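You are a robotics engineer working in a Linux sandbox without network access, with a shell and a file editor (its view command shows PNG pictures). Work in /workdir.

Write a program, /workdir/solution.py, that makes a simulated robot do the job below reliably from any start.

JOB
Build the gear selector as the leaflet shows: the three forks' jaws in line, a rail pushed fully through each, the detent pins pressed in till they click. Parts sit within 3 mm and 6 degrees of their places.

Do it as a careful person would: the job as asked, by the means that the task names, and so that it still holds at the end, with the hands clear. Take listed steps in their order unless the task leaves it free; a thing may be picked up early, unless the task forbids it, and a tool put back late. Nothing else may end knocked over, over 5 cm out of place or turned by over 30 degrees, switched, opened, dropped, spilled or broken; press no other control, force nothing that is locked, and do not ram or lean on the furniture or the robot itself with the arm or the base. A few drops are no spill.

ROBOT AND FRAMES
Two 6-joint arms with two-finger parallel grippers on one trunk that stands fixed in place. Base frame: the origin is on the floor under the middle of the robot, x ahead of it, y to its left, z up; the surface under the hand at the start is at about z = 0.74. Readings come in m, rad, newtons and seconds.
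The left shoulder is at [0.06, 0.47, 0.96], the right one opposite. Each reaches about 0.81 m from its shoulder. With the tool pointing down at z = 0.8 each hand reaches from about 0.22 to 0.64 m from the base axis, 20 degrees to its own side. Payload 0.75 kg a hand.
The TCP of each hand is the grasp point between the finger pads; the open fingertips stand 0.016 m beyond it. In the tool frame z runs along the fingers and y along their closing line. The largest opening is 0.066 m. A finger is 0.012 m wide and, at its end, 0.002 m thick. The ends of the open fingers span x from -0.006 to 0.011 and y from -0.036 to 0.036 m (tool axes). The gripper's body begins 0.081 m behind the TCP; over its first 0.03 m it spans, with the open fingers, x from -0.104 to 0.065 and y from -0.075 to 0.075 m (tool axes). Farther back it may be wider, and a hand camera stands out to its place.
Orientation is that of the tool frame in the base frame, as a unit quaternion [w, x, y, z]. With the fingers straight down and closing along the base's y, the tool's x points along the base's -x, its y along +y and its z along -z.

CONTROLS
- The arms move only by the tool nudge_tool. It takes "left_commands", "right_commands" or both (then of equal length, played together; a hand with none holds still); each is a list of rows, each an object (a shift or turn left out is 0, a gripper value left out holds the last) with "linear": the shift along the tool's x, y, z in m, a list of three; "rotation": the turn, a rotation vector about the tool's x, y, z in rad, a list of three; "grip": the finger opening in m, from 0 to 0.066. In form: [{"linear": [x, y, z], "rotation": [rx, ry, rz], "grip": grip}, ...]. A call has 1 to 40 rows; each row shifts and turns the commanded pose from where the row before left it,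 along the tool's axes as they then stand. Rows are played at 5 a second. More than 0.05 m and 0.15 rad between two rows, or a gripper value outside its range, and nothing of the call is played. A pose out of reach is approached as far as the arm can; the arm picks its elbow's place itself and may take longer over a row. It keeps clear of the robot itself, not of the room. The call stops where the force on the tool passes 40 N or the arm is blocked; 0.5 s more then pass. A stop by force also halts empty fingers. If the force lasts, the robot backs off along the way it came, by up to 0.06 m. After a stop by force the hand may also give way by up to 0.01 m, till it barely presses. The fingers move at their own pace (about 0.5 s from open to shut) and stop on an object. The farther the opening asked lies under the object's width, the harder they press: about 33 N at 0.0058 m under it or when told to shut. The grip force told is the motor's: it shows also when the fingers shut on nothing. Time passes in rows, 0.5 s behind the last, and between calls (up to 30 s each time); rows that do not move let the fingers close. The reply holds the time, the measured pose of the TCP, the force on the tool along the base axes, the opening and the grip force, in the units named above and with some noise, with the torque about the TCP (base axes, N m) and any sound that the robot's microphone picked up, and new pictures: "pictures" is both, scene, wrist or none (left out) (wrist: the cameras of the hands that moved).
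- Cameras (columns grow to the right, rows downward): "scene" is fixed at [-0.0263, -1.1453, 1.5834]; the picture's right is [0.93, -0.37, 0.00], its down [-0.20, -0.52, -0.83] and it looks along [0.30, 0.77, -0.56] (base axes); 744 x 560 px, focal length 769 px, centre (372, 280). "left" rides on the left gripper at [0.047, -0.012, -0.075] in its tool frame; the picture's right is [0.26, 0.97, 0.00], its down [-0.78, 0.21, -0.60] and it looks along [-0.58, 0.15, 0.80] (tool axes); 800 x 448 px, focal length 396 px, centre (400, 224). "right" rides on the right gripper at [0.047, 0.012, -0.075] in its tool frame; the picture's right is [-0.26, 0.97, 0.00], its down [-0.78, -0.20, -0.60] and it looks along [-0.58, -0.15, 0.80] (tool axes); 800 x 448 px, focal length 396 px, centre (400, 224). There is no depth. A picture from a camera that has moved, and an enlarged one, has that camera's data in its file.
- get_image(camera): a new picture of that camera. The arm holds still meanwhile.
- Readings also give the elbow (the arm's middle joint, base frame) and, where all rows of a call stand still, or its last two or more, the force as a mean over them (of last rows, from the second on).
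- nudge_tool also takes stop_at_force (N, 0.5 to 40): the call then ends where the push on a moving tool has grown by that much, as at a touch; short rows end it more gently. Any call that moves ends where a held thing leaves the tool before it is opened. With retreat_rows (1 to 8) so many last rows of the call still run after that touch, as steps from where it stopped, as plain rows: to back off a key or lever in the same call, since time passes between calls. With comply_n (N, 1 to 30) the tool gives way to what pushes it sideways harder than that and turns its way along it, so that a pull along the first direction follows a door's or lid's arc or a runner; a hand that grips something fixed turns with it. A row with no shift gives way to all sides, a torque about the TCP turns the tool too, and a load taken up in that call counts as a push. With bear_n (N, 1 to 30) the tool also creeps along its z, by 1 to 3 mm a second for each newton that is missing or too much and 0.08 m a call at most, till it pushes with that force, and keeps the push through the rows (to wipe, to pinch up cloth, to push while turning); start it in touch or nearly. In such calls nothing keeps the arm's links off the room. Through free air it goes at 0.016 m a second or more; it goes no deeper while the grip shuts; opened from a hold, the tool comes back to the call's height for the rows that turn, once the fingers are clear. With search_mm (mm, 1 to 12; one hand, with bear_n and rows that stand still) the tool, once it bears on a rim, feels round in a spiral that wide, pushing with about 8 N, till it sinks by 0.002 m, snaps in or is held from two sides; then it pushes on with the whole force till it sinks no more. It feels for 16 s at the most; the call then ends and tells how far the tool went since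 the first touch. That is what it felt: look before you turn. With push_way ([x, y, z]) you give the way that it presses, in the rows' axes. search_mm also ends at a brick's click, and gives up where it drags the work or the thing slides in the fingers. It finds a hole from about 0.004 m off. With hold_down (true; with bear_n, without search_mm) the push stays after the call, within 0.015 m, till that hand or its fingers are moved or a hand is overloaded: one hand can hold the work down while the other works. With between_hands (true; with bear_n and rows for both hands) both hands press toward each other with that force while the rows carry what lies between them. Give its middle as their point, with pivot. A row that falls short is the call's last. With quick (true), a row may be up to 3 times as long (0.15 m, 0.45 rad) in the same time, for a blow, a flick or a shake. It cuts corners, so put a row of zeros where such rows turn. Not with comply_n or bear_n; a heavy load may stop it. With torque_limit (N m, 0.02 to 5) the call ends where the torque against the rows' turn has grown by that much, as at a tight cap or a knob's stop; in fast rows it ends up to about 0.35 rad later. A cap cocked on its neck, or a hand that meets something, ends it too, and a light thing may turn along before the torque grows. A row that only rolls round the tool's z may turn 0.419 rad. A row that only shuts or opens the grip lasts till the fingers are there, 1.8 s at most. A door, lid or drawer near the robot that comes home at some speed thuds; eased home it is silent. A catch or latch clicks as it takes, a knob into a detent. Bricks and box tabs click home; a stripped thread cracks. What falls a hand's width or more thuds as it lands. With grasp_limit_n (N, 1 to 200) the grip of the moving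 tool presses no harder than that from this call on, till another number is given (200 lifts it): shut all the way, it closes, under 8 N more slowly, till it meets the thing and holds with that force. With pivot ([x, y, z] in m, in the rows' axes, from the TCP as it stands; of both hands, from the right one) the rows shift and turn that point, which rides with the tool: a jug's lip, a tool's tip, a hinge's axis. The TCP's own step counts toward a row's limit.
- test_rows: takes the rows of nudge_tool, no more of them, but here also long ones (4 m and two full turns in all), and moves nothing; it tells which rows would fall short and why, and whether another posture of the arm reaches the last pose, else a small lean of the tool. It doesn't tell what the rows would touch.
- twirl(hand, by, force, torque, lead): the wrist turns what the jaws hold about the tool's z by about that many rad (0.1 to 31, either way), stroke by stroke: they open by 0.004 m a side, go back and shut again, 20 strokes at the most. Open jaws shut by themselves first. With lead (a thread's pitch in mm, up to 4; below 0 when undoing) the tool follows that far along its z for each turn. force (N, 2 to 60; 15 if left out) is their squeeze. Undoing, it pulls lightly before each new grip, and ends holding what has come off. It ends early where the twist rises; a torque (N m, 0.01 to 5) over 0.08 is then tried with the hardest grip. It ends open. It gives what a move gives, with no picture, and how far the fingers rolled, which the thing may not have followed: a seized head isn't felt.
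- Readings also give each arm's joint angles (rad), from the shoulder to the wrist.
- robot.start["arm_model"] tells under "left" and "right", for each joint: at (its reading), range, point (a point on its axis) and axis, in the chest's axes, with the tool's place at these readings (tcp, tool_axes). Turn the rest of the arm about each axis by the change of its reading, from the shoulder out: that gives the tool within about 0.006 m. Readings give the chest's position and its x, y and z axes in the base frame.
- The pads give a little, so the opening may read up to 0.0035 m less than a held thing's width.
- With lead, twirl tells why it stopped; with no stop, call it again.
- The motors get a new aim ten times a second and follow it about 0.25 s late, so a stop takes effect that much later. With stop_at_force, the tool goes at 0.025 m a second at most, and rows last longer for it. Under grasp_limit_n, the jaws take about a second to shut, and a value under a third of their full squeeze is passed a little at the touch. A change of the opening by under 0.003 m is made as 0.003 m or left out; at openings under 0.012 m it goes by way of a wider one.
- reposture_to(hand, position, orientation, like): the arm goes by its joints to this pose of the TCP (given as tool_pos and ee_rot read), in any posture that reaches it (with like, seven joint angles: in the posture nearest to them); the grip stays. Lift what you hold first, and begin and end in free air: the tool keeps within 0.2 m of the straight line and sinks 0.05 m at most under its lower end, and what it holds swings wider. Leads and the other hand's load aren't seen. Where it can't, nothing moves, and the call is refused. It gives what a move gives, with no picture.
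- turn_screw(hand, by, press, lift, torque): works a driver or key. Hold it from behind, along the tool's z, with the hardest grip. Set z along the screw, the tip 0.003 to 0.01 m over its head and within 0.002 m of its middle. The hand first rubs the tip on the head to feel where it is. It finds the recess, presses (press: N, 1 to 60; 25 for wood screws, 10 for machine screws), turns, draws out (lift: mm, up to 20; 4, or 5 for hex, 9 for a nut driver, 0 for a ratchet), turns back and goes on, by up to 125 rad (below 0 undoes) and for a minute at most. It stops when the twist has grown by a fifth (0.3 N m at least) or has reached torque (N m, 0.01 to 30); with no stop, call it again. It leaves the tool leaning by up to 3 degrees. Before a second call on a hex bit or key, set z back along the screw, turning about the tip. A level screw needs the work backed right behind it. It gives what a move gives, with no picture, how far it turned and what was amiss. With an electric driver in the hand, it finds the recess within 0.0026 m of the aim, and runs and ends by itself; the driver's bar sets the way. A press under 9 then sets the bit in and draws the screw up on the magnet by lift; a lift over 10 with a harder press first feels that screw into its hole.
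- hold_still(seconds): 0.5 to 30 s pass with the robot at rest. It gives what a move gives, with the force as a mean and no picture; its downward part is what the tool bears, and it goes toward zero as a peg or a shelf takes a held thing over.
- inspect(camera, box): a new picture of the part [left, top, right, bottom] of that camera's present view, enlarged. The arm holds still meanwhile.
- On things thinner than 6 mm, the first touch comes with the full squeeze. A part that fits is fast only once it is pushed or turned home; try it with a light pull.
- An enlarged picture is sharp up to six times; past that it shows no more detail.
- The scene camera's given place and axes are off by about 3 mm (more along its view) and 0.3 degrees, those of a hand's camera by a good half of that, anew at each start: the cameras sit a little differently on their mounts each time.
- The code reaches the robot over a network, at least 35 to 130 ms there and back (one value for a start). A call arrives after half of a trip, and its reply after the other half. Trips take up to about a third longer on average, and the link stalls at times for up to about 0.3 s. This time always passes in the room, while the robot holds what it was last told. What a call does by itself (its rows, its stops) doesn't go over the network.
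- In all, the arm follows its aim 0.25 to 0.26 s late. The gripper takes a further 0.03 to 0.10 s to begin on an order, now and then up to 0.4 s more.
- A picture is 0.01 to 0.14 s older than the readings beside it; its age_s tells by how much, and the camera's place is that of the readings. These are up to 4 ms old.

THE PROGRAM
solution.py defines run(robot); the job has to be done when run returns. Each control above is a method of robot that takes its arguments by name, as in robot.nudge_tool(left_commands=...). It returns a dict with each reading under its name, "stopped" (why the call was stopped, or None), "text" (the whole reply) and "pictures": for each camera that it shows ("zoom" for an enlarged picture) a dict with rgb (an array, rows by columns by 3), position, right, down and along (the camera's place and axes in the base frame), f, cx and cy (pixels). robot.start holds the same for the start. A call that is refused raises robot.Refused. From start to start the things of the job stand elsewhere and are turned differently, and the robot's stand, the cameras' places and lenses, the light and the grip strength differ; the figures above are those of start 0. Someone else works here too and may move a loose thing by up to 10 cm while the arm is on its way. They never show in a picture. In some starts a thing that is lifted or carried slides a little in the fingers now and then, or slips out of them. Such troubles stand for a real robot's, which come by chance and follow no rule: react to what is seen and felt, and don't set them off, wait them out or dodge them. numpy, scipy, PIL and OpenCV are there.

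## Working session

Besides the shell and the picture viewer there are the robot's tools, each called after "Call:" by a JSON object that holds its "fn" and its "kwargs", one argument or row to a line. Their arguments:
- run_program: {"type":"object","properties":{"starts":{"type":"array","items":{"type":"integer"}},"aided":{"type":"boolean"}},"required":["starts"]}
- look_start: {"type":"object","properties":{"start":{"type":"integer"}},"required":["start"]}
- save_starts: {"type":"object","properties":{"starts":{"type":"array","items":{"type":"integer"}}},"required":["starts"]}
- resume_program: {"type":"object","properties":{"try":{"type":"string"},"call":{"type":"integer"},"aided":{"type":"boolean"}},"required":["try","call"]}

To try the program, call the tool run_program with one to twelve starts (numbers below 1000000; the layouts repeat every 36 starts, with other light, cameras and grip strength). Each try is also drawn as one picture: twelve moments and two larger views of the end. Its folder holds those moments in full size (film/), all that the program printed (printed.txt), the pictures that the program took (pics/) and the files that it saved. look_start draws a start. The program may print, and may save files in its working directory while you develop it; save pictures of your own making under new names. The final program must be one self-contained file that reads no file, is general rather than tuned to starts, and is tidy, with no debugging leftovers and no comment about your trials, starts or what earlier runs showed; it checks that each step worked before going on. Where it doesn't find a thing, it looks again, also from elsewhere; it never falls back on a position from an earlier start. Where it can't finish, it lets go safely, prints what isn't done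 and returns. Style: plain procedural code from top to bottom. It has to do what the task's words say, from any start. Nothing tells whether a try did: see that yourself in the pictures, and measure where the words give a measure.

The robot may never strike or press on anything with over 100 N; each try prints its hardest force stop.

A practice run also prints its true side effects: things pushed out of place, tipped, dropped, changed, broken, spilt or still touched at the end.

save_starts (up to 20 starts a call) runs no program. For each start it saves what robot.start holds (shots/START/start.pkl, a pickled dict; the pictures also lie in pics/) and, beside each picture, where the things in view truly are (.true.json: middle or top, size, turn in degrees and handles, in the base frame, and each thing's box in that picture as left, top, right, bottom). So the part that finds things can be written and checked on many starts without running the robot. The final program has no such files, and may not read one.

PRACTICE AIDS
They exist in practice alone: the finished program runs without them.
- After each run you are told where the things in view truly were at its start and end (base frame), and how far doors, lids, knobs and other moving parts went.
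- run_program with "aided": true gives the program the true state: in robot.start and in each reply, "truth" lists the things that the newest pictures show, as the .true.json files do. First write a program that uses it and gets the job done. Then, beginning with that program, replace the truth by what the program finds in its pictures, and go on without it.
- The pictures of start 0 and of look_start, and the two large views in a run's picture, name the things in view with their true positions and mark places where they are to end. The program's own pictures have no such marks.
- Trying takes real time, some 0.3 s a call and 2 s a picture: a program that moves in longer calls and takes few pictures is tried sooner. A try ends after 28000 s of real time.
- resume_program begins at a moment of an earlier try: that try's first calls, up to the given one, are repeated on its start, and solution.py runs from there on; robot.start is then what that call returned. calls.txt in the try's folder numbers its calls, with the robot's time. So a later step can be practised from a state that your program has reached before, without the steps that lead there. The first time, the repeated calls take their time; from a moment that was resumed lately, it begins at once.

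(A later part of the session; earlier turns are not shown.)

View /workdir/tmp/a.png

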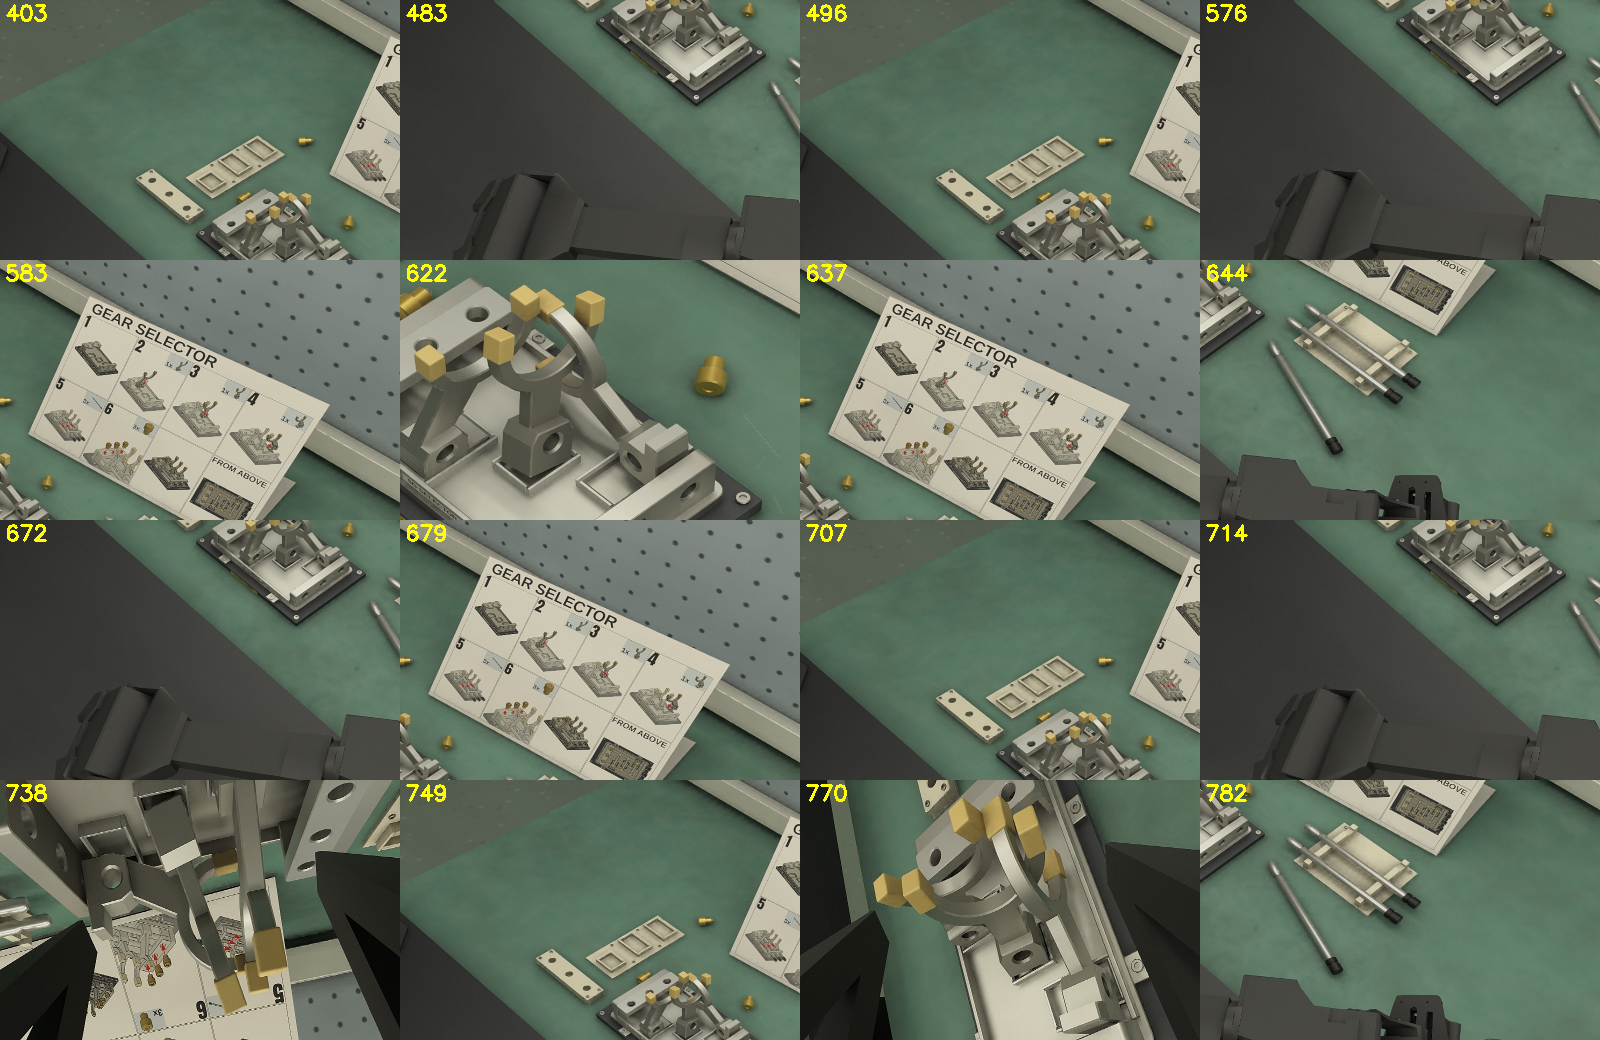

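```bash
cd /workdir; for r in runs/05[456]_*; do cmp -s solution.py $r/solution.py || echo differs $r; done; echo compared; grep -n -E 'open\(|pickle|/workdir|sys\.|environ|truth|debug' solution.py; grep -n 'print(' solution.py | cut -c1-150; grep -c 'slipped out' runs/05[56]_*/printed.txt; wc -l solution.py
```

```text
compared
2259:            print("Trouble:", trouble)
2269:    print("Not done: " + ", ".join(left) if left else f"The gear selector is built; clicks heard from the three pins: {S.clicks}.")
2275:        print("Not done: the housing wasn't found, so no part is put in.")
2280:        print("Trouble:", trouble)
runs/055_start528/printed.txt:2
runs/055_start529/printed.txt:0
runs/055_start530/printed.txt:1
runs/055_start531/printed.txt:0
runs/055_start532/printed.txt:0
runs/056_start533/printed.txt:0
runs/056_start534/printed.txt:0
runs/056_start535/printed.txt:0
runs/056_start536/printed.txt:2
runs/056_start537/printed.txt:0
2282 solution.py
```

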